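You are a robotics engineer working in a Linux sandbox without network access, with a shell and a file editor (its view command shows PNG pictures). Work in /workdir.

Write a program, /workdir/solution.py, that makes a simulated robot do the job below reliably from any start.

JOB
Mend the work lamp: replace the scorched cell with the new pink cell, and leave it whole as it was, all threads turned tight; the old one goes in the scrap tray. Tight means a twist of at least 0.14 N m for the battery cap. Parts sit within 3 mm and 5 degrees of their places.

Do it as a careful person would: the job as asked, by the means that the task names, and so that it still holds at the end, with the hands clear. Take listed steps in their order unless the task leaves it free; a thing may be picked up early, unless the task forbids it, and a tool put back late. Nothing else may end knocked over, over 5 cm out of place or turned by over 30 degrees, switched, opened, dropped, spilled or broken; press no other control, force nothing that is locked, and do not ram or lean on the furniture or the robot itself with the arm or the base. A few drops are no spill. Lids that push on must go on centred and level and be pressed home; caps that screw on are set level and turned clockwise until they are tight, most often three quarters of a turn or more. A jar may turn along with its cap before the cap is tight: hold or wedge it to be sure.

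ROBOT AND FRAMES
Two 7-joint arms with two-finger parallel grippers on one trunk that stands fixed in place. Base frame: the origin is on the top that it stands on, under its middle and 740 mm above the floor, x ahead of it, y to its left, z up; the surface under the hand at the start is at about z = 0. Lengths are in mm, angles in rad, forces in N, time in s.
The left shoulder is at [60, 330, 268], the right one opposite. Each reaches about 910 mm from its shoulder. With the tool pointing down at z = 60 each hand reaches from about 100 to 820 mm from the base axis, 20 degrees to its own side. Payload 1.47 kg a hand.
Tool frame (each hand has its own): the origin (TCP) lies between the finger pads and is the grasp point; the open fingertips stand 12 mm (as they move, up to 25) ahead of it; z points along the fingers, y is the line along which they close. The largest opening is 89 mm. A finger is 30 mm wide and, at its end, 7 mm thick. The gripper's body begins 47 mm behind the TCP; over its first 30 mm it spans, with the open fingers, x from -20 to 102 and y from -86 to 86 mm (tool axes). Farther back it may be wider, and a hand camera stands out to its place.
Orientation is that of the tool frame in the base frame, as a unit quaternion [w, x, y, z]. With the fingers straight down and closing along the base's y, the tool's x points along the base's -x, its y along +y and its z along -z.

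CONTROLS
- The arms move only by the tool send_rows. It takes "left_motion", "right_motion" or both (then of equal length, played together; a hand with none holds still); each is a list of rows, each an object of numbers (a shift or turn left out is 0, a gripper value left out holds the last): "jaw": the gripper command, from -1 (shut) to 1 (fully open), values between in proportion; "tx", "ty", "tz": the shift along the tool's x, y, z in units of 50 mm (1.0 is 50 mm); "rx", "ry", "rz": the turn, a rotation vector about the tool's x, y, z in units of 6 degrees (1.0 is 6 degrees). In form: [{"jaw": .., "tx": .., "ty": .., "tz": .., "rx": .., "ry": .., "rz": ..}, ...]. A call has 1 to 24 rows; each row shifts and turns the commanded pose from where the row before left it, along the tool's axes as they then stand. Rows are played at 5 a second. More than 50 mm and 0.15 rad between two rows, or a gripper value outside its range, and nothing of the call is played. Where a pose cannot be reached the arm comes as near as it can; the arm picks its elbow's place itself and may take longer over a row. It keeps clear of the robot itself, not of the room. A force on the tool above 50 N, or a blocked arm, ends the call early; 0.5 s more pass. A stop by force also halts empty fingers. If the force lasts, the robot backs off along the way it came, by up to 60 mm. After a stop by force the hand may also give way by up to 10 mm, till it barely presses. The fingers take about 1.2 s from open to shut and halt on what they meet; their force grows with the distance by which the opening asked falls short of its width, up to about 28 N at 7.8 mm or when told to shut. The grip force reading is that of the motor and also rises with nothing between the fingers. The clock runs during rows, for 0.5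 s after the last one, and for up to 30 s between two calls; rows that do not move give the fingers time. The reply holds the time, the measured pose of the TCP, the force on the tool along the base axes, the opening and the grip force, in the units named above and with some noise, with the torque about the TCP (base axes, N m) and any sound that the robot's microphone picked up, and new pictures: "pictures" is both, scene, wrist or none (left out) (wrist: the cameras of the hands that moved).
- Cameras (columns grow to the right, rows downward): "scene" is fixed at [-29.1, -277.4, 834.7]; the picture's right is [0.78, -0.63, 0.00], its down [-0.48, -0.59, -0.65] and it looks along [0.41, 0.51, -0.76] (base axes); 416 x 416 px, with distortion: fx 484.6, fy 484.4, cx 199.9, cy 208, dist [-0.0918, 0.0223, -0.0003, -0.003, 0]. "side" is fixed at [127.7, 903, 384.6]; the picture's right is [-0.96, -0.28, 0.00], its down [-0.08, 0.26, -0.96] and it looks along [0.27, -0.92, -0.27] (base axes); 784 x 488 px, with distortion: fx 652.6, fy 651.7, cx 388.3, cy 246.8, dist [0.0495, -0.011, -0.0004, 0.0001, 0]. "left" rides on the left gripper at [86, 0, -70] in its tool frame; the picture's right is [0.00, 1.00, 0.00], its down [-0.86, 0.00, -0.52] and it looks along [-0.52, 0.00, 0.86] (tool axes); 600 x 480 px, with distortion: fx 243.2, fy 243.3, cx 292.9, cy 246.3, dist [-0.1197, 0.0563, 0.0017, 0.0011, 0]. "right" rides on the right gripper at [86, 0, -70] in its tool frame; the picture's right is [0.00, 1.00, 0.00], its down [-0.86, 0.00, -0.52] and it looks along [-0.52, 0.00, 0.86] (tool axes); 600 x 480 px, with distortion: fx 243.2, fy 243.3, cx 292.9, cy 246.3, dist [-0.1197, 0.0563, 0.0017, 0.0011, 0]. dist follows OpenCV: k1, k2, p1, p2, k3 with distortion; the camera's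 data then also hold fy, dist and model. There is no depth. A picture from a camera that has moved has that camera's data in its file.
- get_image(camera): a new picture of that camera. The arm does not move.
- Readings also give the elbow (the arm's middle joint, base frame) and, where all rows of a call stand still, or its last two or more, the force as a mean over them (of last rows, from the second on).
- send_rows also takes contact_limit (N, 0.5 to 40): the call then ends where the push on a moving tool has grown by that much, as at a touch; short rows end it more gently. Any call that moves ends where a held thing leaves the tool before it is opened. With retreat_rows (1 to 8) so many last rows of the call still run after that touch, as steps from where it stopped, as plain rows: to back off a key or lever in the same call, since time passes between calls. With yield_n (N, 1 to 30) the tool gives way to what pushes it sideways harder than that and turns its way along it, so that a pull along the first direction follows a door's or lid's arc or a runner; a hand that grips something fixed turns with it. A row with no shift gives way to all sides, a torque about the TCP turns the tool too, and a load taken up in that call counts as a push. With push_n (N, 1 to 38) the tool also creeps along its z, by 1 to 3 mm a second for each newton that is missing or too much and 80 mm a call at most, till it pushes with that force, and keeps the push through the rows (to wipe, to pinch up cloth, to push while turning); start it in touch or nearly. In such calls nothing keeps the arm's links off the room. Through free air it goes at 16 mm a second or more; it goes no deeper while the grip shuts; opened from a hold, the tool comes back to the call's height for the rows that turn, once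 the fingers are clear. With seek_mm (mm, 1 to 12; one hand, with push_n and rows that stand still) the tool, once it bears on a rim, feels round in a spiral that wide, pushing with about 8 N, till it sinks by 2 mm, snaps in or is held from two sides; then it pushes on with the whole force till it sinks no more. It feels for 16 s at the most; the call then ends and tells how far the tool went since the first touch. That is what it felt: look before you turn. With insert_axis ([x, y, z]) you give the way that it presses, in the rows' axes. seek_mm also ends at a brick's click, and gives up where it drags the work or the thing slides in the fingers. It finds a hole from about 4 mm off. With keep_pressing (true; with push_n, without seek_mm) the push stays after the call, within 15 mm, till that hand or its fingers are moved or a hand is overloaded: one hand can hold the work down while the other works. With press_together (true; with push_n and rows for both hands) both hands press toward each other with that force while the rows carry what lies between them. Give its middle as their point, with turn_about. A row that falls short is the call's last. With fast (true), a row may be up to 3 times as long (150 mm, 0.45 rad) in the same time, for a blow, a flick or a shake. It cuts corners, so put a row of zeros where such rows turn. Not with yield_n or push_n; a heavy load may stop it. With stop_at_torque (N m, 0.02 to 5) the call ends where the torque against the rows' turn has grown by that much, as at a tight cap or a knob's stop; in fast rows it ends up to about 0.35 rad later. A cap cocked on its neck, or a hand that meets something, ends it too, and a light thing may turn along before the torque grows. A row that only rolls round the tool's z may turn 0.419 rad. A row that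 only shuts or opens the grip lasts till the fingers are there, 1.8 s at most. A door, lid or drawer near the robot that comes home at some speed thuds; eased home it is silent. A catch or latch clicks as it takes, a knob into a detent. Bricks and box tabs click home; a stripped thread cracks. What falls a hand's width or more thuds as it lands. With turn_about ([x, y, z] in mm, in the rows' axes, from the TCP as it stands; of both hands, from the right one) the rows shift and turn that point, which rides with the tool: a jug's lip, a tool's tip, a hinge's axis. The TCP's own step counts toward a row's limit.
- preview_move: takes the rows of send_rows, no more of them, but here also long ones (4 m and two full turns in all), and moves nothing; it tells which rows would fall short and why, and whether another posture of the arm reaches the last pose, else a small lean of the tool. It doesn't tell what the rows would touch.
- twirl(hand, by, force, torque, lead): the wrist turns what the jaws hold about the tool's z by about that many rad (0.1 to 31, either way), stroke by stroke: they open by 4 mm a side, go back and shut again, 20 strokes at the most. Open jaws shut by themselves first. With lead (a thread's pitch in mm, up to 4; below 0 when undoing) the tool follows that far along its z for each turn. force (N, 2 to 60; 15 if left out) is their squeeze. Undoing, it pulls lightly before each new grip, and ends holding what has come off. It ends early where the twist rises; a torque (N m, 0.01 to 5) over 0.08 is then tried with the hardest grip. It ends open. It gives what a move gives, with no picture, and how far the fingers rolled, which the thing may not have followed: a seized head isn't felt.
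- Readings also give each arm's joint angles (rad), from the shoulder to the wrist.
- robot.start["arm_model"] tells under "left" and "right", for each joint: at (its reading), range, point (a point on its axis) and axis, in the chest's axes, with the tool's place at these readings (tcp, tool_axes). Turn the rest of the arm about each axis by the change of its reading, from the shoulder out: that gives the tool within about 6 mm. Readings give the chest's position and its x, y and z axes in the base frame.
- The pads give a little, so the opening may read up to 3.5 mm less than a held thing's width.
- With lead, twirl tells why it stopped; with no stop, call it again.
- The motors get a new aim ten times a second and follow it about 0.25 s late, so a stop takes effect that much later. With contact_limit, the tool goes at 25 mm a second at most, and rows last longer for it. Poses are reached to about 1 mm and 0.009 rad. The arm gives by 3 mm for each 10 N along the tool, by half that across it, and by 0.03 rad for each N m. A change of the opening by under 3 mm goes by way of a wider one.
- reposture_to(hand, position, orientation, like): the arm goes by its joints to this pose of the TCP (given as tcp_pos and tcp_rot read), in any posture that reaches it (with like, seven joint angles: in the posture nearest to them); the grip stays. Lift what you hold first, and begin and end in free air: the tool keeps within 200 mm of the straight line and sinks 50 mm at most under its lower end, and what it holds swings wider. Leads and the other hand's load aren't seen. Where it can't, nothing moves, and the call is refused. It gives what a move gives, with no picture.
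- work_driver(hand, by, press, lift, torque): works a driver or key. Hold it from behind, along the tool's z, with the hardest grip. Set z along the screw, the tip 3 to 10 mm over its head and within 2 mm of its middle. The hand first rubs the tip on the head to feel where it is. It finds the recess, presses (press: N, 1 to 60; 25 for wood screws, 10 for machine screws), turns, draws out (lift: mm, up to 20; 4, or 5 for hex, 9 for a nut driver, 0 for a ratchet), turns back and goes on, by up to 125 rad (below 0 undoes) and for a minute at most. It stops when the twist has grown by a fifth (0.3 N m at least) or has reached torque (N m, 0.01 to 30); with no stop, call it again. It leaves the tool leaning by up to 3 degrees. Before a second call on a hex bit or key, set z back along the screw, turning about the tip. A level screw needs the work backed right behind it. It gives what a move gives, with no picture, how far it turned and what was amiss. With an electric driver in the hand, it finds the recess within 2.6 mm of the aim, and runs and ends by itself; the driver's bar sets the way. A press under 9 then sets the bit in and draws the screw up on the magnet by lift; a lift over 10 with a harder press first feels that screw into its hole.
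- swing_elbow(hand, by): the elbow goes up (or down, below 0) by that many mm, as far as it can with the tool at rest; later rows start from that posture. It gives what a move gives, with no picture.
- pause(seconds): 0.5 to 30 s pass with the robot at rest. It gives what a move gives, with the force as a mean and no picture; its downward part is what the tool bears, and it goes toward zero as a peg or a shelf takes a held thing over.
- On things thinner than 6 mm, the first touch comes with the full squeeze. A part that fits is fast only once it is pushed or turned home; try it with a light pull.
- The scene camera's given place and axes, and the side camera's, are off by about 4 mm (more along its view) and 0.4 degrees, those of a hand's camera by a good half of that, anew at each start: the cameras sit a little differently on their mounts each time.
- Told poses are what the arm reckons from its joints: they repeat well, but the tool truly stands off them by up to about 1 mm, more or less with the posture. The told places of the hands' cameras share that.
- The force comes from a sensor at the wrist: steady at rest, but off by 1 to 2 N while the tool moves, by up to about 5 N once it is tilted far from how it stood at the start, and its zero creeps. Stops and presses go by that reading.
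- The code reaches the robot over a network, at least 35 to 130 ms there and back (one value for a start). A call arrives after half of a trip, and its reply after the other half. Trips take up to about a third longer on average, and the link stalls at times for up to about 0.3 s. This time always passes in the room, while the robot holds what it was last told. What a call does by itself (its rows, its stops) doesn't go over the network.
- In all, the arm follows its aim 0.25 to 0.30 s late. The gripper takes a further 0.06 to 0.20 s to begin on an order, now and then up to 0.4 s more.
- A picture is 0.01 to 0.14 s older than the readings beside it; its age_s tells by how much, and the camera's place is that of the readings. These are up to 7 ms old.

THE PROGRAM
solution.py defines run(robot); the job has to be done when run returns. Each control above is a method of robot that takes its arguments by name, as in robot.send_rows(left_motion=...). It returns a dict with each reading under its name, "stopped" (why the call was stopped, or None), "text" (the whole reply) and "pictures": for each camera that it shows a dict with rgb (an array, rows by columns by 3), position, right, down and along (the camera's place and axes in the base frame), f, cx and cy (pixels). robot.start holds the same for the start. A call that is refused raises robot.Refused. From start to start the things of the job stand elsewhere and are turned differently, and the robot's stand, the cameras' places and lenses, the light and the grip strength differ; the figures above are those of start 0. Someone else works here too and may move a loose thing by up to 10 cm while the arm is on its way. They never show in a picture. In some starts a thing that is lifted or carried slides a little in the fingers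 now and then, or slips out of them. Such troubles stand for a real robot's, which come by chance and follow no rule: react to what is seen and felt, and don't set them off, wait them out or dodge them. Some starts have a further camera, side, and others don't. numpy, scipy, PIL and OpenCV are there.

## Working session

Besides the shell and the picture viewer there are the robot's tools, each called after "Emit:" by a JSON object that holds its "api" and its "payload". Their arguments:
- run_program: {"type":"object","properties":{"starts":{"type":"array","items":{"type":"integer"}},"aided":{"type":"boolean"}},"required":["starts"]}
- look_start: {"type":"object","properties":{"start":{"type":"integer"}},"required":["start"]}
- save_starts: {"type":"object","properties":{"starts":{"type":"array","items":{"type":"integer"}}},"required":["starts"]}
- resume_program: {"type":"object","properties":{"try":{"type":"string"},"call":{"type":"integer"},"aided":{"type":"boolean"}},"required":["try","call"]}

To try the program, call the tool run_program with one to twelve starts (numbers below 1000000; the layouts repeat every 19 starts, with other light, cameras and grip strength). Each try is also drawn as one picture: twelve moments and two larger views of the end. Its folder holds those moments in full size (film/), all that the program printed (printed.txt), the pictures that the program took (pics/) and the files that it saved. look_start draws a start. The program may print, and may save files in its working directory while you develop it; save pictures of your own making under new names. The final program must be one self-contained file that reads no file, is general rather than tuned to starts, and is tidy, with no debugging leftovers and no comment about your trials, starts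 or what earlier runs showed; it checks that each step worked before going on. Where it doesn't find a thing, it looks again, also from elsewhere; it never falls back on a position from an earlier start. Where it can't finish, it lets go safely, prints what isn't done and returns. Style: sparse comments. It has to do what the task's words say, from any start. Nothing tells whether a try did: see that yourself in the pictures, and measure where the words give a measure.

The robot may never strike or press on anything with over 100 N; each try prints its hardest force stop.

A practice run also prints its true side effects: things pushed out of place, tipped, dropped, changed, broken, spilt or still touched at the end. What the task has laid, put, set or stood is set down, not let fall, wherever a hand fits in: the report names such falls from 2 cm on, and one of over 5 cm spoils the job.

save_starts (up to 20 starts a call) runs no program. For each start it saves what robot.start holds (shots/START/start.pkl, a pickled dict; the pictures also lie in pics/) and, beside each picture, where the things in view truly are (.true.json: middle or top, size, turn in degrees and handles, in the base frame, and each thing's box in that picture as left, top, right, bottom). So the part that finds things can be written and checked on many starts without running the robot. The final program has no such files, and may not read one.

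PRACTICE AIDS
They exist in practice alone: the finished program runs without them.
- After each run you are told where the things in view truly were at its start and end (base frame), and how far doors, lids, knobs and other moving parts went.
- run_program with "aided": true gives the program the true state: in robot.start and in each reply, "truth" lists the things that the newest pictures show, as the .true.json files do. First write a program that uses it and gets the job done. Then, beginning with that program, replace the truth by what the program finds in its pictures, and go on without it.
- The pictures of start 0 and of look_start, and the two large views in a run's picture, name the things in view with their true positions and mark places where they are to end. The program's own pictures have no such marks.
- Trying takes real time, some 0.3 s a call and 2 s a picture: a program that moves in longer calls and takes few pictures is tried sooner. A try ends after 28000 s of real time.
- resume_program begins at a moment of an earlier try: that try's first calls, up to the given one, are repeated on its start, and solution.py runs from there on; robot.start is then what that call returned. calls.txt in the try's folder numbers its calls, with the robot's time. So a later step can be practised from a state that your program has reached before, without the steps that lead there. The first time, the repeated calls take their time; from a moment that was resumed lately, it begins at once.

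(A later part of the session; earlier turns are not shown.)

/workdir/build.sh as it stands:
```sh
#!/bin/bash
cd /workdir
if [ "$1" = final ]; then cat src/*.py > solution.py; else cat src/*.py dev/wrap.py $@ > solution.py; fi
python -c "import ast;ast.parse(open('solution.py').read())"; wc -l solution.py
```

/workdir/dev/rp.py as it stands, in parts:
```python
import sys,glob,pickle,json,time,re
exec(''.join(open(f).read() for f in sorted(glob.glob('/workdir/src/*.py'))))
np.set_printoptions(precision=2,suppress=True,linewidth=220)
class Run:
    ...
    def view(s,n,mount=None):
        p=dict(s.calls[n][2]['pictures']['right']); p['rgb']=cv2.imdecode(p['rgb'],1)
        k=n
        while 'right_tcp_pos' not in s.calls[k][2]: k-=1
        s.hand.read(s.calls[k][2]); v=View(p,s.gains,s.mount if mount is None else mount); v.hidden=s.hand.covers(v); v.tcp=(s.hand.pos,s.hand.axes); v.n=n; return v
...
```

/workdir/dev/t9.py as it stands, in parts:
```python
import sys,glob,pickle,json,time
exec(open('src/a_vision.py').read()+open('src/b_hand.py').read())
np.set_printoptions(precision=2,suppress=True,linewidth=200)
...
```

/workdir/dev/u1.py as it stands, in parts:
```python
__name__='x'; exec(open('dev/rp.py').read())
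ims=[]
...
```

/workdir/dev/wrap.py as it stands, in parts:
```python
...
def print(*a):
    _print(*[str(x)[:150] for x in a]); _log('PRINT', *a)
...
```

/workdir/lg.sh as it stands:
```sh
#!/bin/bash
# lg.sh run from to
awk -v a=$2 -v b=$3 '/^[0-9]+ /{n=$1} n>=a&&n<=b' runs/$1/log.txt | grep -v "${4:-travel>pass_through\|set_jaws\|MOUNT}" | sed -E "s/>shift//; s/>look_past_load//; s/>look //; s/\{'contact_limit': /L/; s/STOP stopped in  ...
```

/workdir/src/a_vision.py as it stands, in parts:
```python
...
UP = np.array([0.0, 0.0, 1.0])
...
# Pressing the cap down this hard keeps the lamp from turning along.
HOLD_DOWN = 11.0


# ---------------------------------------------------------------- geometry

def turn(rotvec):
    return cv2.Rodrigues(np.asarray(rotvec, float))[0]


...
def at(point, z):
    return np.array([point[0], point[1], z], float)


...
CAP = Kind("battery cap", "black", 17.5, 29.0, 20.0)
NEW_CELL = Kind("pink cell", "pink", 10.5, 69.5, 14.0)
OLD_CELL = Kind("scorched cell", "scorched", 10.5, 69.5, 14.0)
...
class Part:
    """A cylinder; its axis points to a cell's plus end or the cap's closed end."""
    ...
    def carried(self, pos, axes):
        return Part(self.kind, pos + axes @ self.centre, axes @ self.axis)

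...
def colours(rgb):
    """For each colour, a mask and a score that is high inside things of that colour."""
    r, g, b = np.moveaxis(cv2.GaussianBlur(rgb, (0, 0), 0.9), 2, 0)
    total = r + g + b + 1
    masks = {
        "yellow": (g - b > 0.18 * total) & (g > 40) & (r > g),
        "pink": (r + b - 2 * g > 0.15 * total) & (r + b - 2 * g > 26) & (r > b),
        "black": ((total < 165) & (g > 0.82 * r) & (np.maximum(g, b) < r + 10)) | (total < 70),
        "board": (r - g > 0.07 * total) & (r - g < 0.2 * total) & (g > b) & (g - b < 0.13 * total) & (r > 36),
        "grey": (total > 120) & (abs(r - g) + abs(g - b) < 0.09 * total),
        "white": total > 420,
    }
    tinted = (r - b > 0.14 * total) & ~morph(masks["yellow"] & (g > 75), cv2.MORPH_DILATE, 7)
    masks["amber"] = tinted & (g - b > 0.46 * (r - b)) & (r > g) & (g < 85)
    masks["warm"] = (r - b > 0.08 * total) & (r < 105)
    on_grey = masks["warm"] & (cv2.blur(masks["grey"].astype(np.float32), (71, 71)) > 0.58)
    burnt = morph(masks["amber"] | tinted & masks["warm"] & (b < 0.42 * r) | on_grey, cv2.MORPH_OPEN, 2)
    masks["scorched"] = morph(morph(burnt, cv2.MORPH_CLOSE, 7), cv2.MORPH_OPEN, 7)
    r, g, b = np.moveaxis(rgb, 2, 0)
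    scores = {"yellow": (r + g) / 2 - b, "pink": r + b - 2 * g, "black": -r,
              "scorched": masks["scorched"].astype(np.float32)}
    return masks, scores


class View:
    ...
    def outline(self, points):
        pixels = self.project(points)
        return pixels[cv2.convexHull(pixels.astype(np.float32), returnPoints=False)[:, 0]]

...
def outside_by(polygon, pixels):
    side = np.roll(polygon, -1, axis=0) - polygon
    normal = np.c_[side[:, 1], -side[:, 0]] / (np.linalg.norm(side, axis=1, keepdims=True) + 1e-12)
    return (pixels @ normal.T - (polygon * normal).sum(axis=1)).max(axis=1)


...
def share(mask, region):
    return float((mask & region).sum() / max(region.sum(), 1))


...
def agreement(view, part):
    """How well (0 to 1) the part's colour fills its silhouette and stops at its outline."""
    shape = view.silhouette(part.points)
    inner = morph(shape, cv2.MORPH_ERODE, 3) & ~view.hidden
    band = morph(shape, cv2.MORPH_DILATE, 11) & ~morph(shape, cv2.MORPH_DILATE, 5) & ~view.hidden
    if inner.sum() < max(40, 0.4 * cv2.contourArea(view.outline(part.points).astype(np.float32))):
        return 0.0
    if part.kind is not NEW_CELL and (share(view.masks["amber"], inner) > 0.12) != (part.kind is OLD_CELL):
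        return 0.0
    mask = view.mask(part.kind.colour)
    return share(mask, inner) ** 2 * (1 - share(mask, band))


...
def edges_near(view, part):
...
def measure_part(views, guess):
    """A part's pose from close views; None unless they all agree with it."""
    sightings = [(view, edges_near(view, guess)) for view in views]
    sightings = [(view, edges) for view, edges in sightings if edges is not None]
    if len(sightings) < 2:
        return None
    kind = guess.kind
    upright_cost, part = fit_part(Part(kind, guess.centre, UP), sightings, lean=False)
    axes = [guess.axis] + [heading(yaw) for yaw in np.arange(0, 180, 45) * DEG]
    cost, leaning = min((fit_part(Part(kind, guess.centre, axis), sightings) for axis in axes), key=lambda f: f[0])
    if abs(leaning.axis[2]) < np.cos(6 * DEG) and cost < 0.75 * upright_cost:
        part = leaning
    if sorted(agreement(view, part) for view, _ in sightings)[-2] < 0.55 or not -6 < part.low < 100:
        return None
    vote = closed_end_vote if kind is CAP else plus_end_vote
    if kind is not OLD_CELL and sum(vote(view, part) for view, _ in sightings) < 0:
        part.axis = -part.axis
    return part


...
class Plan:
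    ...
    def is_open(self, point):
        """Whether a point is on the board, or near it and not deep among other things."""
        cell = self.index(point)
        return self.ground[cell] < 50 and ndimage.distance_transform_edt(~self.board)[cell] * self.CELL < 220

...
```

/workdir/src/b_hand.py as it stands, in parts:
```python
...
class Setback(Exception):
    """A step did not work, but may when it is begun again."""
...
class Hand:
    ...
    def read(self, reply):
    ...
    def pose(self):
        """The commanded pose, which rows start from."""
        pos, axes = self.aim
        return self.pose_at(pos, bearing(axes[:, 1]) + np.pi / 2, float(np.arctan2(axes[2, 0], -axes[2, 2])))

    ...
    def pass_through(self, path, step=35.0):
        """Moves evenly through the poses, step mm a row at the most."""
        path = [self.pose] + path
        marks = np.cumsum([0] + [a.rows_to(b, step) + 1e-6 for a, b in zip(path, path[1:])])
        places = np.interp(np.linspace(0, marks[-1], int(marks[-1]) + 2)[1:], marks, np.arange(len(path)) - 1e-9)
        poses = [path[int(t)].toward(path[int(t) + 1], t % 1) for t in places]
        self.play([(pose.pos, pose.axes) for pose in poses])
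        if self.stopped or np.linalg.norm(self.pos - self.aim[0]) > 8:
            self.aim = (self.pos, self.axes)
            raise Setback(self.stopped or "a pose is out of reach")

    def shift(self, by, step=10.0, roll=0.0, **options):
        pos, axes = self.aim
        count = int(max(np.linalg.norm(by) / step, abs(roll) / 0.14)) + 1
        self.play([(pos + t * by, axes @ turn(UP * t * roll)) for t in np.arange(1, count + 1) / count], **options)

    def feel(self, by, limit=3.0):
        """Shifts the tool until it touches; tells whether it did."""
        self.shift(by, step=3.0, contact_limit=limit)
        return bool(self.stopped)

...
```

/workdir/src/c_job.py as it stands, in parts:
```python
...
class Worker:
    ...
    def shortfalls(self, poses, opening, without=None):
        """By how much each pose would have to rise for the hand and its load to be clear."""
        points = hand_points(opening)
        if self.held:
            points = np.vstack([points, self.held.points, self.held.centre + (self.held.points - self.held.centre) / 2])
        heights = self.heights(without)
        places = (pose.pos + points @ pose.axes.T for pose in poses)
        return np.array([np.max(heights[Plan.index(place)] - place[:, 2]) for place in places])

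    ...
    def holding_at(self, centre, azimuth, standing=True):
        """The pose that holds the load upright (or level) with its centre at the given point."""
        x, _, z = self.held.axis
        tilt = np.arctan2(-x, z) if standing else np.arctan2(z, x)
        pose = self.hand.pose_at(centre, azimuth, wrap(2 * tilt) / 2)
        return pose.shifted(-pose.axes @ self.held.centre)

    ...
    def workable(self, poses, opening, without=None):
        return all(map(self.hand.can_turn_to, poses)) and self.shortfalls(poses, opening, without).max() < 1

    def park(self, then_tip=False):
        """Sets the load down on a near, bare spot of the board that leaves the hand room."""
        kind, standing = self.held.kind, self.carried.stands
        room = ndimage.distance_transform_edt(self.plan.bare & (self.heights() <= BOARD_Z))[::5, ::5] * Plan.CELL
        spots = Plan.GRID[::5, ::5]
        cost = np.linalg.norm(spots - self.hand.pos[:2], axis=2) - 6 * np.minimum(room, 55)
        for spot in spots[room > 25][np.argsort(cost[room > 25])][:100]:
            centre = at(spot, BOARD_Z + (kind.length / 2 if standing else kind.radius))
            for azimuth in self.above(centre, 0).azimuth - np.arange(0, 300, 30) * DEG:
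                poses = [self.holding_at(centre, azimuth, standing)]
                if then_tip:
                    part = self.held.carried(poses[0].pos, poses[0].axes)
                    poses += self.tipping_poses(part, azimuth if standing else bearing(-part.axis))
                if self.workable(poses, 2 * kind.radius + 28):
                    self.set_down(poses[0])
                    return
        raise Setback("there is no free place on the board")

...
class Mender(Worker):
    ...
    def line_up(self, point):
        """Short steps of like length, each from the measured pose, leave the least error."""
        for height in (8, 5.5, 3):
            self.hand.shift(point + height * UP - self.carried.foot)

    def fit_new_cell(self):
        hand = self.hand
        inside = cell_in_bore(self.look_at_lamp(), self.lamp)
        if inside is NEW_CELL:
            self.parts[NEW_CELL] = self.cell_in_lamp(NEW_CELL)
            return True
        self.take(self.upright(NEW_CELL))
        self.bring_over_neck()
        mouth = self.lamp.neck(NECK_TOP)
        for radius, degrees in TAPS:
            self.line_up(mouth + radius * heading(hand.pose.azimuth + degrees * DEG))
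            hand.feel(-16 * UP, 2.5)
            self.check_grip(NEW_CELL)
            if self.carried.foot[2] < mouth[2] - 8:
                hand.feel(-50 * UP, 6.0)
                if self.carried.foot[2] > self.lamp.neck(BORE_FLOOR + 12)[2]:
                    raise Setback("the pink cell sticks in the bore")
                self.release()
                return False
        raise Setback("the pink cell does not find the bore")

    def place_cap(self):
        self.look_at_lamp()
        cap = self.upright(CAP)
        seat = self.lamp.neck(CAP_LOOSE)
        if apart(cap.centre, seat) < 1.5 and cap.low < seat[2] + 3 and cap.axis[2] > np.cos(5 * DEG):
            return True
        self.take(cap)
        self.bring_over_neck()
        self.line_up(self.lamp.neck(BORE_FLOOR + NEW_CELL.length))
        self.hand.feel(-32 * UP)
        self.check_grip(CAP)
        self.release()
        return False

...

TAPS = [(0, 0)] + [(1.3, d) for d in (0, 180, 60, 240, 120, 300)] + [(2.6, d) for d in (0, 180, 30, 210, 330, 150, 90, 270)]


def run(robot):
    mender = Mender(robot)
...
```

View /workdir/v/m.jpg

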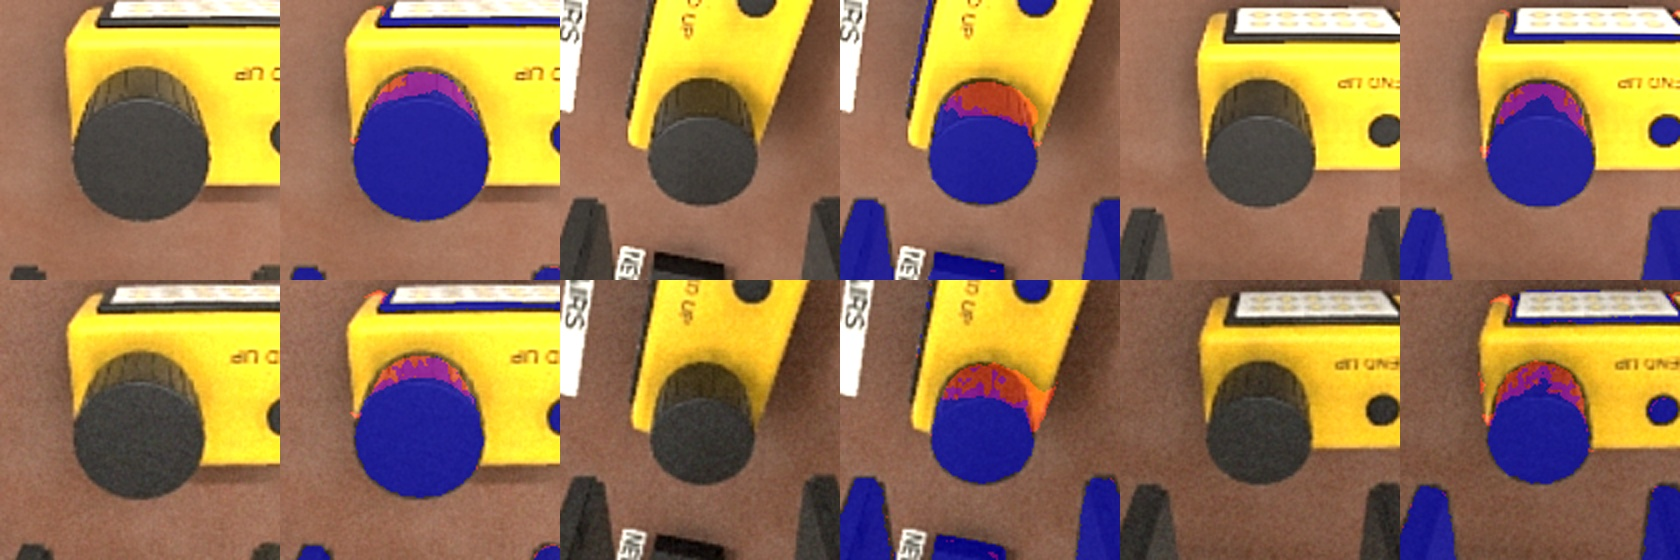

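```bash
cd /workdir && cat > dev/ed.py <<'E'
def sub(f, a, b):
    p='/workdir/src/'+{'a':'a_vision.py','b':'b_hand.py','c':'c_job.py'}[f]; s=open(p).read()
    assert s.count(a)==1, (s.count(a), a[:70]); open(p,'w').write(s.replace(a,b))
E
python - <<'E'
exec(open('dev/ed.py').read())
sub('a','''    tinted = (r - b''','''    # The cap's flanks mirror the yellow lamp.
    masks["black"] |= (r < 70) & (g > 0.74 * r) & (g < r) & (b > 0.25 * r) & (g - b > 0.56 * (r - b))
    tinted = (r - b''')
sub('a','''    if part.kind is not NEW_CELL and (share(view.masks["amber"], inner) > 0.12) != (part.kind is OLD_CELL):''','''    if part.kind is OLD_CELL and share(view.masks["amber"], inner) < 0.12:''')
sub('a','''HOLD_DOWN = 11.0
''','''HOLD_DOWN = 11.0
# Where to feel for the bore round its measured middle: distance and degrees.
TAPS = ([(0, 0)] + [(1.3, d) for d in (0, 180, 60, 240, 120, 300)]
        + [(2.6, d) for d in (0, 180, 30, 210, 330, 150, 90, 270)])
''')
sub('c','''TAPS = [(0, 0)] + [(1.3, d) for d in (0, 180, 60, 240, 120, 300)] + [(2.6, d) for d in (0, 180, 30, 210, 330, 150, 90, 270)]


''','')
sub('b','''            raise Setback(self.stopped or "a pose is out of reach")
''','''            raise Setback(self.stopped or "a pose is out of reach")
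        # Rows are only relative, so the aim is kept in step with the readings.
        pos, axes = self.aim
        spin = Rotation.from_matrix(axes.T @ self.axes).as_rotvec()
        self.aim = (pos + 0.35 * (self.pos - pos), axes @ turn(0.35 * spin))
''')
sub('c','''        """Short steps of like length, each from the measured pose, leave the least error."""
        for height in (8, 5.5, 3):
            self.hand.shift(point + height * UP - self.carried.foot)
''','''        """Brings the load's foot above a point in short steps, which leave the least error."""
        for height in (11, 8, 5):
            centre = point + (height + self.held.kind.length / 2) * UP
            self.hand.pass_through([self.holding_at(centre, self.hand.pose.azimuth)], 10.0)
''')
sub('c','hand.feel(-16 * UP, 2.5)','hand.feel(-18 * UP, 2.5)')
sub('c','self.hand.feel(-32 * UP)','self.hand.feel(-34 * UP)')
sub('c','''        if self.held:
            points = np.vstack([points, self.held.points, self.held.centre + (self.held.points - self.held.centre) / 2])
''','''        if self.held and without is None:
            points = np.vstack([points, self.held.points, (self.held.points + self.held.centre) / 2])
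''')
sub('c','if self.workable(poses, 2 * kind.radius + 28):','if self.workable(poses, 2 * kind.radius + 28, kind):')
E
cat > dev/u2.py <<'E'
__name__='x'; exec(open('dev/rp.py').read())
for name in sys.argv[1:]:
  r=Run(name); ins=[n for n,t in r.pics if 'inspect' in t]
  for a,b in zip(ins[::2],ins[1::2]):
    tag=dict(r.pics)[a]; kind=CAP if 'cap' in tag else NEW_CELL
    vs=[r.view(a),r.view(b)]; p=vs[1].tcp[0]
    g=Part(kind,at(p,(p[2]-62-kind.length/2) if p[2]>143 else 10+kind.length/2),UP)
    m=measure_part(vs,g)
    if m is None: print(name,a,p,None); continue
    res=[outside_by(v.outline(m.points),edges_near(v,g)) for v in vs]
    print(name,a,m.centre,m.axis,[round(agreement(v,m),2) for v in vs],[np.percentile(abs(x),[50,75,90]) for x in res])
E
python dev/u2.py 008_start0 008_start11 | grep -v None
```

```text
008_start0 118 [ 419.53 -102.44   44.4 ] [0. 0. 1.] [0.89, 0.89] [array([0.21, 0.33, 0.49]), array([0.21, 0.45, 0.81])]
008_start0 143 [420.99  59.35  23.02] [0. 0. 1.] [0.87, 0.89] [array([0.23, 0.52, 1.03]), array([0.21, 0.41, 0.87])]
008_start0 165 [323.03  70.28  82.64] [0. 0. 1.] [0.92, 0.94] [array([0.31, 0.6 , 0.77]), array([0.36, 0.57, 0.73])]
008_start0 233 [343.16 -73.23  25.72] [-0. -0. -1.] [0.59, 0.55] [array([3.53, 7.19, 8.28]), array([ 4.19,  9.19, 12.19])]
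008_start0 296 [342.12 -72.45  27.68] [-0. -0. -1.] [0.56, 0.58] [array([3.22, 7.02, 9.04]), array([ 3.23,  9.2 , 12.12])]
008_start0 335 [343.12 -72.55  26.98] [-0. -0. -1.] [0.56, 0.56] [array([ 3.59,  8.79, 12.  ]), array([ 3.24,  9.68, 12.57])]
008_start11 119 [ 378.69 -244.42    9.92] [-0.02 -1.   -0.03] [0.88, 0.97] [array([0.26, 0.5 , 2.96]), array([0.2 , 0.44, 1.25])]
008_start11 140 [ 430.94 -146.55   19.9 ] [ 0.97 -0.25 -0.01] [1.0, 0.9] [array([0.16, 0.29, 0.52]), array([0.14, 0.26, 0.63])]
008_start11 182 [422.43  23.49  23.53] [0. 0. 1.] [0.94, 0.86] [array([0.34, 0.46, 0.76]), array([0.23, 0.45, 0.62])]
008_start11 204 [324.12  20.06  81.9 ] [0. 0. 1.] [0.89, 0.91] [array([0.26, 0.41, 0.67]), array([0.24, 0.37, 0.51])]
008_start11 214 [ 343.14 -123.36   27.63] [-0. -0. -1.] [0.6, 0.6] [array([ 3.49,  9.79, 13.76]), array([3.19, 7.26, 9.11])]
008_start11 227 [ 343.33 -123.6    26.64] [-0. -0. -1.] [0.56, 0.58] [array([ 3.43,  8.35, 12.33]), array([3.05, 7.01, 8.04])]
008_start11 240 [ 343.69 -123.58   27.5 ] [-0. -0. -1.] [0.59, 0.6] [array([ 3.89,  8.6 , 11.88]), array([2.75, 6.51, 8.05])]
008_start11 254 [ 343.32 -123.3    28.09] [-0. -0. -1.] [0.63, 0.6] [array([ 3.31,  8.21, 12.68]), array([2.7 , 6.4 , 8.56])]
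008_start11 268 [ 343.87 -123.87   26.99] [-0. -0. -1.] [0.59, 0.59] [array([ 4.19,  8.4 , 14.17]), array([2.78, 5.99, 7.37])]
008_start11 282 [ 343.77 -123.86   27.02] [-0. -0. -1.] [0.6, 0.6] [array([ 3.96,  9.84, 13.82]), array([3.  , 6.66, 8.64])]
008_start11 296 [ 343.4  -123.53   27.93] [-0. -0. -1.] [0.6, 0.6] [array([ 3.41,  8.12, 11.27]), array([2.57, 7.  , 9.07])]
```

```bash
cd /workdir && python - <<'E'
exec(open('dev/ed.py').read())
sub('a','''    vote = closed_end_vote''','''    misfit = np.concatenate([outside_by(view.outline(part.points), edges) for view, edges in sightings])
    if np.median(np.abs(misfit)) > (3.0 if kind is OLD_CELL else 1.4):
        return None
    vote = closed_end_vote''')
sub('a','''        return self.ground[cell] < 50 and ndimage.distance_transform_edt(~self.board)[cell] * self.CELL < 220''','''        distance = ndimage.distance_transform_edt(~self.board)[cell] * self.CELL
        return point[0] > 130 and self.ground[cell] < 50 and distance < 200''')
E
./build.sh
```

```text
1293 solution.py
```

Emit:
{"api": "run_program", "payload": {"starts": [20,21,22,23], "aided": true}}

```text
start 20: the program ran to its end; ended at 388 s after 243 calls; force stops 0; side effects: none; picture: runs/009_start20/film.png
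truly, at the start (base frame, mm): pink cell middle [371.0, -210.0, 45.0], turned -125.0 degrees; battery cap middle [322.0, -30.0, 79.0], turned -90.0 degrees; scrap tin top [352.0, 167.0, 14.0], turned -90.0 degrees; work lamp middle [320.0, -8.0, 40.0], turned -90.0 degrees; scrap tray middle [352.0, 167.0, 25.0], turned -90.0 degrees; repair board middle [367.0, -8.0, 13.0], turned -90.0 degrees; work lamp leaflet middle [629.0, 48.0, 133.0], turned -96.0 degrees; blue t-shirt middle [329.0, -451.0, 25.0], its own corners (two of the hem, then the upper outer ends) [[328.0, -365.0, 2.0], [296.0, -449.0, 14.0], [428.0, -428.0, 1.0], [255.0, -435.0, 1.0]], the middle of its top edge [416.0, -517.0, 3.0], 19% lying open; folded t-shirt middle [318.0, 435.0, 52.0], turned -90.0 degrees; folded t-shirt middle [322.0, 430.0, 31.0], turned -89.0 degrees
truly, at the end (base frame, mm): pink cell middle [323.0, -32.0, 53.0], turned -104.0 degrees; battery cap middle [324.0, -31.0, 79.0], turned 167.0 degrees; scorched cell middle [351.0, 168.0, 49.0], turned -89.0 degrees; scrap tin top [352.0, 167.0, 14.0], turned -90.0 degrees; work lamp middle [321.0, -9.0, 40.0], turned -87.0 degrees; repair board middle [367.0, -8.0, 13.0], turned -90.0 degrees; scrap tray middle [352.0, 167.0, 25.0], turned -90.0 degrees; work lamp leaflet middle [629.0, 48.0, 133.0], turned -96.0 degrees; folded t-shirt middle [318.0, 435.0, 52.0], turned -90.0 degrees; folded t-shirt middle [322.0, 430.0, 31.0], turned -89.0 degrees; folded t-shirt middle [325.0, 434.0, 10.0], turned -91.0 degrees; blue t-shirt middle [329.0, -451.0, 25.0], its own corners (two of the hem, then the upper outer ends) [[328.0, -365.0, 2.0], [296.0, -449.0, 14.0], [428.0, -428.0, 1.0], [255.0, -435.0, 1.0]], the middle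 of its top edge [416.0, -517.0, 3.0], 19% lying open
The lamp is mended.

start 21: the program ran to its end; ended at 410 s after 245 calls; force stops 0; side effects: none; picture: runs/009_start21/film.png
truly, at the start (base frame, mm): pink cell middle [253.0, -131.0, 45.0], turned -169.0 degrees; battery cap middle [322.0, -30.0, 79.0], turned -90.0 degrees; scrap tin top [352.0, 167.0, 14.0], turned -90.0 degrees; scrap tray middle [352.0, 167.0, 25.0], turned -90.0 degrees; work lamp middle [321.0, -8.0, 40.0], turned -90.0 degrees; repair board middle [367.0, -8.0, 13.0], turned -90.0 degrees; work lamp leaflet middle [616.0, -41.0, 133.0], turned -90.0 degrees; blue t-shirt middle [329.0, -450.0, 25.0], its own corners (two of the hem, then the upper outer ends) [[328.0, -365.0, 2.0], [296.0, -449.0, 14.0], [429.0, -428.0, 1.0], [255.0, -435.0, 1.0]], the middle of its top edge [416.0, -517.0, 3.0], 19% lying open; folded t-shirt middle [317.0, 435.0, 52.0], turned -90.0 degrees; folded t-shirt middle [322.0, 430.0, 31.0], turned -89.0 degrees; folded t-shirt middle [325.0, 434.0, 10.0], turned -91.0 degrees
truly, at the end (base frame, mm): pink cell middle [324.0, -30.0, 53.0], turned -173.0 degrees; battery cap middle [324.0, -30.0, 79.0], turned 161.0 degrees; scorched cell middle [353.0, 168.0, 49.0], turned -89.0 degrees; scrap tin top [352.0, 168.0, 14.0], turned -90.0 degrees; work lamp middle [324.0, -8.0, 40.0], turned -92.0 degrees; repair board middle [367.0, -7.0, 13.0], turned -90.0 degrees; scrap tray middle [352.0, 168.0, 25.0], turned -90.0 degrees; work lamp leaflet middle [616.0, -41.0, 133.0], turned -90.0 degrees; folded t-shirt middle [317.0, 435.0, 52.0], turned -90.0 degrees; folded t-shirt middle [322.0, 430.0, 31.0], turned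 -89.0 degrees; folded t-shirt middle [325.0, 434.0, 10.0], turned -91.0 degrees; blue t-shirt middle [329.0, -450.0, 25.0], its own corners (two of the hem, then the upper outer ends) [[328.0, -365.0, 2.0], [296.0, -449.0, 14.0], [429.0, -428.0, 1.0], [255.0, -435.0, 1.0]], the middle of its top edge [416.0, -517.0, 3.0], 19% lying open
The lamp is mended.

start 22: the program ran to its end; ended at 401 s after 242 calls; force stops 0; side effects: none; picture: runs/009_start22/film.png
truly, at the start (base frame, mm): pink cell middle [407.0, -199.0, 45.0], turned 137.0 degrees; battery cap middle [322.0, 20.0, 79.0], turned -90.0 degrees; scrap tin top [352.0, 217.0, 14.0], turned -90.0 degrees; scrap tray middle [352.0, 217.0, 25.0], turned -90.0 degrees; work lamp leaflet middle [638.0, 145.0, 133.0], turned -88.0 degrees; work lamp middle [320.0, 42.0, 40.0], turned -90.0 degrees; repair board middle [367.0, 42.0, 13.0], turned -90.0 degrees; folded t-shirt middle [318.0, 485.0, 52.0], turned -90.0 degrees; folded t-shirt middle [322.0, 480.0, 31.0], turned -89.0 degrees; folded t-shirt middle [325.0, 484.0, 10.0], turned -91.0 degrees; blue t-shirt middle [329.0, -401.0, 25.0], its own corners (two of the hem, then the upper outer ends) [[328.0, -315.0, 2.0], [296.0, -399.0, 14.0], [428.0, -378.0, 1.0], [255.0, -385.0, 1.0]], the middle of its top edge [416.0, -467.0, 3.0], 19% lying open
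truly, at the end (base frame, mm): pink cell middle [321.0, 21.0, 53.0], turned 155.0 degrees; battery cap middle [321.0, 21.0, 79.0], turned 165.0 degrees; scorched cell middle [352.0, 217.0, 49.0], turned -85.0 degrees; scrap tin top [352.0, 217.0, 14.0], turned -90.0 degrees; work lamp middle [318.0, 43.0, 40.0], turned -86.0 degrees; repair board middle [367.0, 42.0, 13.0], turned -90.0 degrees; scrap tray middle [352.0, 217.0, 25.0], turned -90.0 degrees; folded t-shirt middle [318.0, 485.0, 52.0], turned -90.0 degrees; folded t-shirt middle [322.0, 480.0, 31.0], turned -89.0 degrees; work lamp leaflet middle [638.0, 145.0, 133.0], turned -88.0 degrees; folded t-shirt middle [325.0, 484.0, 10.0], turned -91.0 degrees; blue t-shirt middle [329.0, -401.0, 25.0], its own corners (two of the hem, then the upper outer ends) [[328.0, -315.0, 2.0], [296.0, -399.0, 14.0], [428.0, -378.0, 1.0], [255.0, -385.0, 1.0]], the middle of its top edge [416.0, -467.0, 3.0], 19% lying open
The lamp is mended.

start 23: the program ran to its end; ended at 415 s after 243 calls; force stops 0; side effects: none; picture: runs/009_start23/film.png
truly, at the start (base frame, mm): pink cell middle [320.0, -169.0, 45.0], turned -145.0 degrees; battery cap middle [322.0, 20.0, 79.0], turned -90.0 degrees; scrap tin top [352.0, 217.0, 14.0], turned -90.0 degrees; work lamp middle [320.0, 42.0, 40.0], turned -90.0 degrees; repair board middle [367.0, 42.0, 13.0], turned -90.0 degrees; scrap tray middle [352.0, 217.0, 25.0], turned -90.0 degrees; work lamp leaflet middle [607.0, 150.0, 133.0], turned -91.0 degrees; blue t-shirt middle [329.0, -400.0, 25.0], its own corners (two of the hem, then the upper outer ends) [[328.0, -315.0, 2.0], [296.0, -399.0, 14.0], [429.0, -378.0, 1.0], [255.0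, -385.0, 1.0]], the middle of its top edge [416.0, -467.0, 3.0], 19% lying open; teal t-shirt middle [590.0, -481.0, 25.0], its own corners (two of the hem, then the upper outer ends) [[504.0, -482.0, 2.0], [588.0, -514.0, 14.0], [568.0, -382.0, 1.0], [574.0, -554.0, 1.0]], the middle of its top edge [656.0, -394.0, 3.0], 19% lying open; folded t-shirt middle [317.0, 485.0, 52.0], turned -90.0 degrees
truly, at the end (base frame, mm): pink cell middle [324.0, 21.0, 53.0], turned -137.0 degrees; battery cap middle [323.0, 21.0, 79.0], turned 165.0 degrees; scorched cell middle [352.0, 219.0, 49.0], turned -89.0 degrees; scrap tin top [352.0, 218.0, 14.0], turned -90.0 degrees; work lamp middle [322.0, 43.0, 40.0], turned -89.0 degrees; repair board middle [367.0, 43.0, 13.0], turned -90.0 degrees; scrap tray middle [352.0, 218.0, 25.0], turned -90.0 degrees; work lamp leaflet middle [607.0, 150.0, 133.0], turned -91.0 degrees; folded t-shirt middle [317.0, 485.0, 52.0], turned -90.0 degrees; folded t-shirt middle [322.0, 480.0, 31.0], turned -89.0 degrees; folded t-shirt middle [325.0, 484.0, 10.0], turned -91.0 degrees; blue t-shirt middle [329.0, -400.0, 25.0], its own corners (two of the hem, then the upper outer ends) [[328.0, -315.0, 2.0], [296.0, -399.0, 14.0], [429.0, -378.0, 1.0], [255.0, -385.0, 1.0]], the middle of its top edge [416.0, -467.0, 3.0], 19% lying open
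The lamp is mended.
```

```bash
cd /workdir; for s in 20 21 22 23; do grep -B3 -A0 "T work lamp" runs/009_start$s/log.txt | awk '/get_image/{n=$1} /T work lamp/{s=$4$5$7; if(s!=p) printf "%s:%s  ", n, s; p=s}'; echo; done; W=150 ./lg.sh 009_start21 156 245 "travel>pass_through\|MOUNT\|T pink\|T scor" | sed 's/tighten_cap>//; s/>play//; s/{.stop_at_torque.: 0.07}/S/'
```

```text
2:[320.0,-8.0,-90.0  22:[321.0,-9.0,-89.0  144:[321.0,-9.0,-87.0  
2:[321.0,-8.0,-90.0  22:[321.0,-7.0,-88.0  22:[321.0,-7.0,-89.0  148:[321.0,-8.0,-89.0  148:[324.0,-8.0,-92.0  
2:[320.0,42.0,-90.0  22:[318.0,43.0,-85.0  126:[318.0,43.0,-86.0  
2:[320.0,42.0,-90.0  22:[321.0,43.0,-89.0  144:[322.0,43.0,-89.0  
156 place_cap>take>grip>set_jaws [420.9 -40.6 42.5] az 178.7 t -0.0 F [0.2 0.0 0.1] T [0.06 0.01 0.01] w 33.5 
159 IMG place_cap>bring_over_neck
 T battery cap [324.0 -29.0 137.0] 165.0 0
 T work lamp [321.0 -7.0 40.0] -89.0 0
 = find_lamp [<neck[323.72 -30.33 10. ] -90.6> #73 #39]
160 place_cap>line_up>pass_through [324.4 -30.3 131.6] az 179.8 t -0.3 F [-0.1 -0.2 -0.1] T [0.06 -0.02 0.01] w 33.5 
161 place_cap>line_up>pass_through [324.1 -30.1 129.2] az 179.9 t 0.1 F [-0.3 -0.2 -0.3] T [0.06 -0.05 0.01] w 33.5 
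162 place_cap>line_up>pass_through [324.4 -30.3 126.4] az 179.9 t 0.1 F [-0.1 -0.3 -0.2] T [0.06 -0.01 0.01] w 33.5 
163 place_cap>feel L3.0} [324.0 -29.8 101.1] az 179.9 t 0.0 F [-0.1 -0.1 0.1] T [0.07 -0.01 0.02] w 33.5 TOUCH
164 place_cap>release>set_jaws [324.0 -29.8 101.0] az 179.9 t 0.1 F [-0.1 -0.3 -0.3] T [0.07 0.0 0.02] w 49.1 
165 place_cap>release [323.7 -30.4 133.4] az 179.9 t 0.0 F [0.0 -0.2 -0.2] T [0.04 0.01 0.01] w 49.1 
168 IMG place_cap>look_at_lamp
 T battery cap [323.0 -30.0 83.0] 165.0 0
 T work lamp [321.0 -8.0 40.0] -89.0 0
 = find_lamp [<neck[323.51 -30.13 10. ] -90.8> #79 #51]
170 IMG place_cap>upright>locate>inspect
 T battery cap [323.0 -30.0 83.0] 165.0 0
 T work lamp [321.0 -8.0 40.0] -89.0 0
172 IMG place_cap>upright>locate>inspect
 T battery cap [323.0 -30.0 83.0] 165.0 0
 T work lamp [321.0 -8.0 40.0] -89.0 0
 = measure_part <battery cap c[323.57 -31.33 82.19] a[0. 0. 1.] low 67.7>
173 grip_cap>grip>set_jaws [323.4 -29.6 158.3] az 179.9 t 0.3 F [-0.1 -0.3 0.0] T [0.06 0.0 0.01] w 53.0 
176 grip_cap>grip>feel L3.0} [323.0 -30.6 105.4] az -176.1 t -0.1 F [0.2 -0.2 -0.2] T [0.05 0.03 0.02] w 53.0 
177 grip_cap>grip>feel L3.0} [324.1 -29.7 102.6] az -176.1 t -0.1 F [-0.1 -0.2 0.0] T [0.05 -0.01 0.01] w 53.0 
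178 grip_cap>grip>set_jaws [324.1 -30.1 102.5] az -176.1 t -0.1 F [0.2 -1.6 0.3] T [0.05 0.01 0.01] w 34.3 
179 screw [324.1 -30.0 102.5] az -176.1 t -0.1 F [-2.2 -3.7 6.8] T [0.0 0.05 0.0] w 34.3 
180 screw S [324.2 -30.4 102.1] az 138.6 t 0.1 F [-2.4 -5.6 9.3] T [-0.03 0.04 0.05] w 33.9 
181 screw S [323.8 -30.6 101.9] az 93.7 t 0.1 F [-3.6 -4.4 9.2] T [0.0 0.05 0.02] w 33.9 
182 screw S [323.6 -30.3 101.7] az 48.8 t 0.2 F [-4.3 -5.3 11.4] T [-0.19 -0.08 0.05] w 33.9 
183 screw S [324.2 -29.0 101.5] az 4.0 t 0.5 F [-1.2 1.0 6.2] T [-0.08 0.04 0.04] w 33.9 
184 screw S [324.6 -28.6 101.4] az -41.1 t 0.1 F [0.3 1.5 7.1] T [-0.05 0.0 0.05] w 33.9 
185 screw S [325.6 -28.6 101.2] az -85.9 t -0.2 F [1.2 -0.6 7.7] T [0.02 0.15 0.04] w 33.9 
186 regrip_cap>screw [325.1 -28.8 101.4] az -85.9 t -0.3 F [2.2 1.8 1.5] T [0.03 -0.05 0.01] w 33.9 
187 regrip_cap>set_jaws [323.5 -30.2 99.6] az -86.4 t 0.0 F [-0.1 -0.5 -0.1] T [0.09 -0.01 0.02] w 49.1 
188 regrip_cap>pass_through [323.3 -30.6 104.2] az 84.1 t 0.2 F [0.0 -0.2 -0.1] T [0.05 0.01 0.01] w 49.1 
189 regrip_cap>pass_through [323.5 -30.7 103.9] az -176.6 t 0.1 F [-0.1 -0.4 -0.1] T [0.08 0.0 0.02] w 49.1 
190 regrip_cap [323.9 -30.1 101.6] az -176.6 t 0.1 F [-0.4 -0.3 -0.1] T [0.07 -0.05 0.01] w 49.1 
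191 regrip_cap>set_jaws [323.9 -29.8 101.8] az -176.6 t 0.1 F [-0.6 0.7 0.4] T [0.1 -0.02 0.02] w 33.9 
192 screw [323.8 -29.8 101.7] az -176.6 t 0.1 F [-1.9 -1.5 8.2] T [-0.01 0.05 0.03] w 33.9 
193 screw S [324.2 -28.8 101.6] az 138.6 t 0.1 F [-0.7 1.5 6.8] T [-0.02 0.14 0.04] w 33.9 
194 screw S [325.4 -28.3 101.3] az 93.6 t 0.2 F [0.7 -0.3 8.9] T [0.05 0.05 0.05] w 33.9 
195 screw S [326.3 -28.8 101.0] az 48.7 t 0.5 F [3.6 1.0 6.6] T [-0.09 -0.08 0.05] w 33.9 
196 screw S [326.7 -30.1 101.0] az 3.3 t 0.6 F [2.6 -3.4 10.7] T [-0.27 -0.02 0.04] w 33.9 
197 screw S [326.0 -31.1 100.7] az -41.5 t 0.5 F [2.0 -5.3 9.6] T [-0.23 -0.04 0.04] w 33.9 
198 screw S [325.0 -31.4 100.4] az -86.4 t 0.1 F [-1.3 -6.6 13.1] T [-0.09 0.1 0.05] w 33.9 
199 regrip_cap>screw [324.9 -31.4 100.5] az -86.4 t 0.1 F [1.9 -3.2 4.2] T [-0.02 -0.02 0.03] w 33.9 
200 regrip_cap>set_jaws [325.0 -31.4 100.4] az -86.3 t 0.1 F [-0.1 -0.5 -0.1] T [0.1 0.0 0.01] w 49.1 
201 regrip_cap>pass_through [323.5 -30.7 103.2] az 84.1 t 0.0 F [-0.3 -0.3 -0.3] T [0.06 -0.03 0.01] w 49.1 
202 regrip_cap>pass_through [323.2 -30.4 103.0] az -176.4 t -0.1 F [-0.2 -0.6 0.0] T [0.11 -0.02 0.02] w 49.1 
203 regrip_cap [323.4 -30.4 100.6] az -176.4 t -0.1 F [0.0 -0.4 -0.3] T [0.08 0.01 0.01] w 49.1 
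204 regrip_cap>set_jaws [323.6 -30.1 100.7] az -176.4 t -0.1 F [-0.1 0.0 0.0] T [0.09 0.01 0.02] w 33.9 
205 screw [323.5 -30.2 100.7] az -176.4 t -0.1 F [-0.8 -1.2 5.9] T [0.02 0.07 0.02] w 33.9 
206 screw S [324.0 -29.2 100.5] az 139.1 t -0.1 F [-2.2 -0.7 7.9] T [-0.02 0.09 0.04] w 33.9 
207 screw S [324.6 -29.1 100.2] az 93.9 t 0.1 F [1.0 0.0 6.6] T [-0.05 0.2 0.03] w 33.9 
208 screw S [325.6 -29.3 100.0] az 48.7 t 0.4 F [2.2 0.0 7.4] T [0.06 0.06 0.05] w 33.9 
209 screw S [325.6 -30.1 99.9] az 3.7 t 0.6 F [2.0 -1.0 8.5] T [-0.07 0.1 0.02] w 33.9 
210 screw S [325.6 -30.8 99.6] az -41.3 t 0.4 F [1.1 -4.7 11.7] T [-0.26 0.02 0.04] w 33.9 
211 screw S [324.9 -31.1 99.2] az -86.2 t 0.1 F [0.2 -6.3 10.8] T [-0.14 0.01 0.05] w 33.9 
212 regrip_cap>screw [325.0 -31.1 99.3] az -86.2 t 0.1 F [-0.1 -3.6 4.7] T [-0.06 -0.06 0.01] w 33.9 
213 regrip_cap>set_jaws [324.9 -31.1 99.2] az -86.2 t 0.1 F [0.1 -0.5 -0.2] T [0.09 0.02 0.02] w 49.1 
214 regrip_cap>pass_through [323.8 -30.0 101.9] az 84.6 t 0.1 F [-0.2 -0.3 -0.1] T [0.06 -0.03 0.02] w 49.1 
215 regrip_cap>pass_through [323.9 -30.5 102.7] az -176.0 t 0.1 F [0.0 -0.7 -0.1] T [0.12 0.01 0.01] w 49.1 
216 regrip_cap [323.0 -30.4 98.9] az -176.1 t -0.0 F [-0.2 -0.4 0.2] T [0.09 -0.03 0.01] w 49.1 
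217 regrip_cap>set_jaws [322.6 -30.0 99.1] az -176.1 t -0.0 F [-0.3 -0.7 0.4] T [0.02 0.0 0.01] w 33.9 
218 screw [322.7 -30.0 99.1] az -176.1 t -0.0 F [-3.3 -4.2 9.4] T [-0.01 0.11 0.01] w 33.9 
219 screw S [323.1 -28.6 98.8] az 139.1 t -0.0 F [-0.3 0.5 6.7] T [-0.05 0.11 0.04] w 33.9 
220 screw S [324.9 -28.8 98.8] az 93.8 t 0.2 F [1.3 0.2 8.0] T [-0.05 0.13 0.04] w 33.9 
221 screw S [326.0 -29.2 98.5] az 48.9 t 0.4 F [4.2 -1.4 7.0] T [-0.08 -0.01 0.05] w 33.9 
222 screw S [326.0 -29.7 98.2] az 4.0 t 0.6 F [4.5 -3.6 7.5] T [-0.08 -0.14 0.04] w 33.9 
223 screw S [325.7 -31.3 97.9] az -41.2 t 0.3 F [0.7 -5.1 11.6] T [-0.25 0.03 0.05] w 33.9 
224 screw S [324.4 -31.4 98.0] az -77.8 t 0.1 F [-0.1 0.3 0.2] T [0.11 0.02 -0.02] w 33.9 STOP stopped in row 
225 screw [324.3 -31.4 98.0] az -81.2 t 0.1 F [-1.7 -2.5 5.1] T [0.07 0.03 0.22] w 33.9 
226 screw [324.4 -31.8 98.0] az -85.0 t 0.0 F [-1.3 -0.8 6.3] T [0.02 0.09 0.24] w 33.9 
227 regrip_cap>screw [324.2 -31.9 98.1] az -85.5 t 0.1 F [0.0 -0.3 -0.4] T [0.08 0.03 0.02] w 33.9 
228 regrip_cap>set_jaws [324.8 -31.4 98.5] az -85.5 t 0.1 F [0.1 -0.4 -0.1] T [0.08 0.02 0.01] w 49.1 
229 regrip_cap>pass_through [324.3 -31.1 100.9] az 84.6 t 0.1 F [0.1 -0.5 0.1] T [0.11 0.0 0.01] w 49.1 
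230 regrip_cap>pass_through [324.9 -31.8 99.5] az -176.3 t -0.0 F [0.0 -0.7 -0.1] T [0.13 0.0 0.01] w 49.1 
231 regrip_cap [323.3 -30.5 98.3] az -176.3 t -0.0 F [0.2 -0.7 -0.2] T [0.13 0.03 0.02] w 49.1 
232 regrip_cap>set_jaws [322.8 -30.1 98.4] az -176.3 t 0.1 F [-0.1 -1.7 0.2] T [0.09 0.01 0.02] w 33.5 
233 screw [322.8 -30.1 98.3] az -176.3 t 0.1 F [-3.3 -4.6 9.4] T [0.0 0.08 0.02] w 33.5 
234 screw S [323.1 -30.1 98.3] az -177.1 t -0.0 F [0.8 -0.6 0.1] T [0.07 0.0 -0.06] w 33.5 STOP stopped in row
235 screw [323.2 -29.7 98.3] az 179.7 t 0.0 F [-1.1 -2.4 4.7] T [0.1 0.04 0.23] w 33.5 
236 screw [322.9 -29.5 98.3] az 175.9 t -0.2 F [0.0 -1.6 6.2] T [0.02 0.01 0.31] w 33.5 
237 release>set_jaws [322.9 -29.5 98.2] az 175.9 t -0.2 F [0.1 -0.7 0.1] T [0.12 0.01 0.01] w 49.1 
238 release [322.2 -30.2 127.8] az 175.4 t -0.3 F [-0.1 -0.6 -0.1] T [0.1 -0.02 0.02] w 49.1 
241 IMG look_at_lamp
 T battery cap [324.0 -30.0 79.0] 161.0 0
 T work lamp [324.0 -8.0 40.0] -92.0 0
 = find_lamp [<neck[325.16 -29.63 10. ] -94.6> #81 #48]
243 IMG locate>inspect
 T battery cap [324.0 -30.0 79.0] 161.0 0
 T work lamp [324.0 -8.0 40.0] -92.0 0
245 IMG locate>inspect
 T battery cap [324.0 -30.0 79.0] 161.0 0
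 T work lamp [324.0 -8.0 40.0] -92.0 0
 = measure_part <battery cap c[324.83 -30.61 78.14] a[0. 0. 1.] low 63.6>
PRINT The lamp is mended.
```

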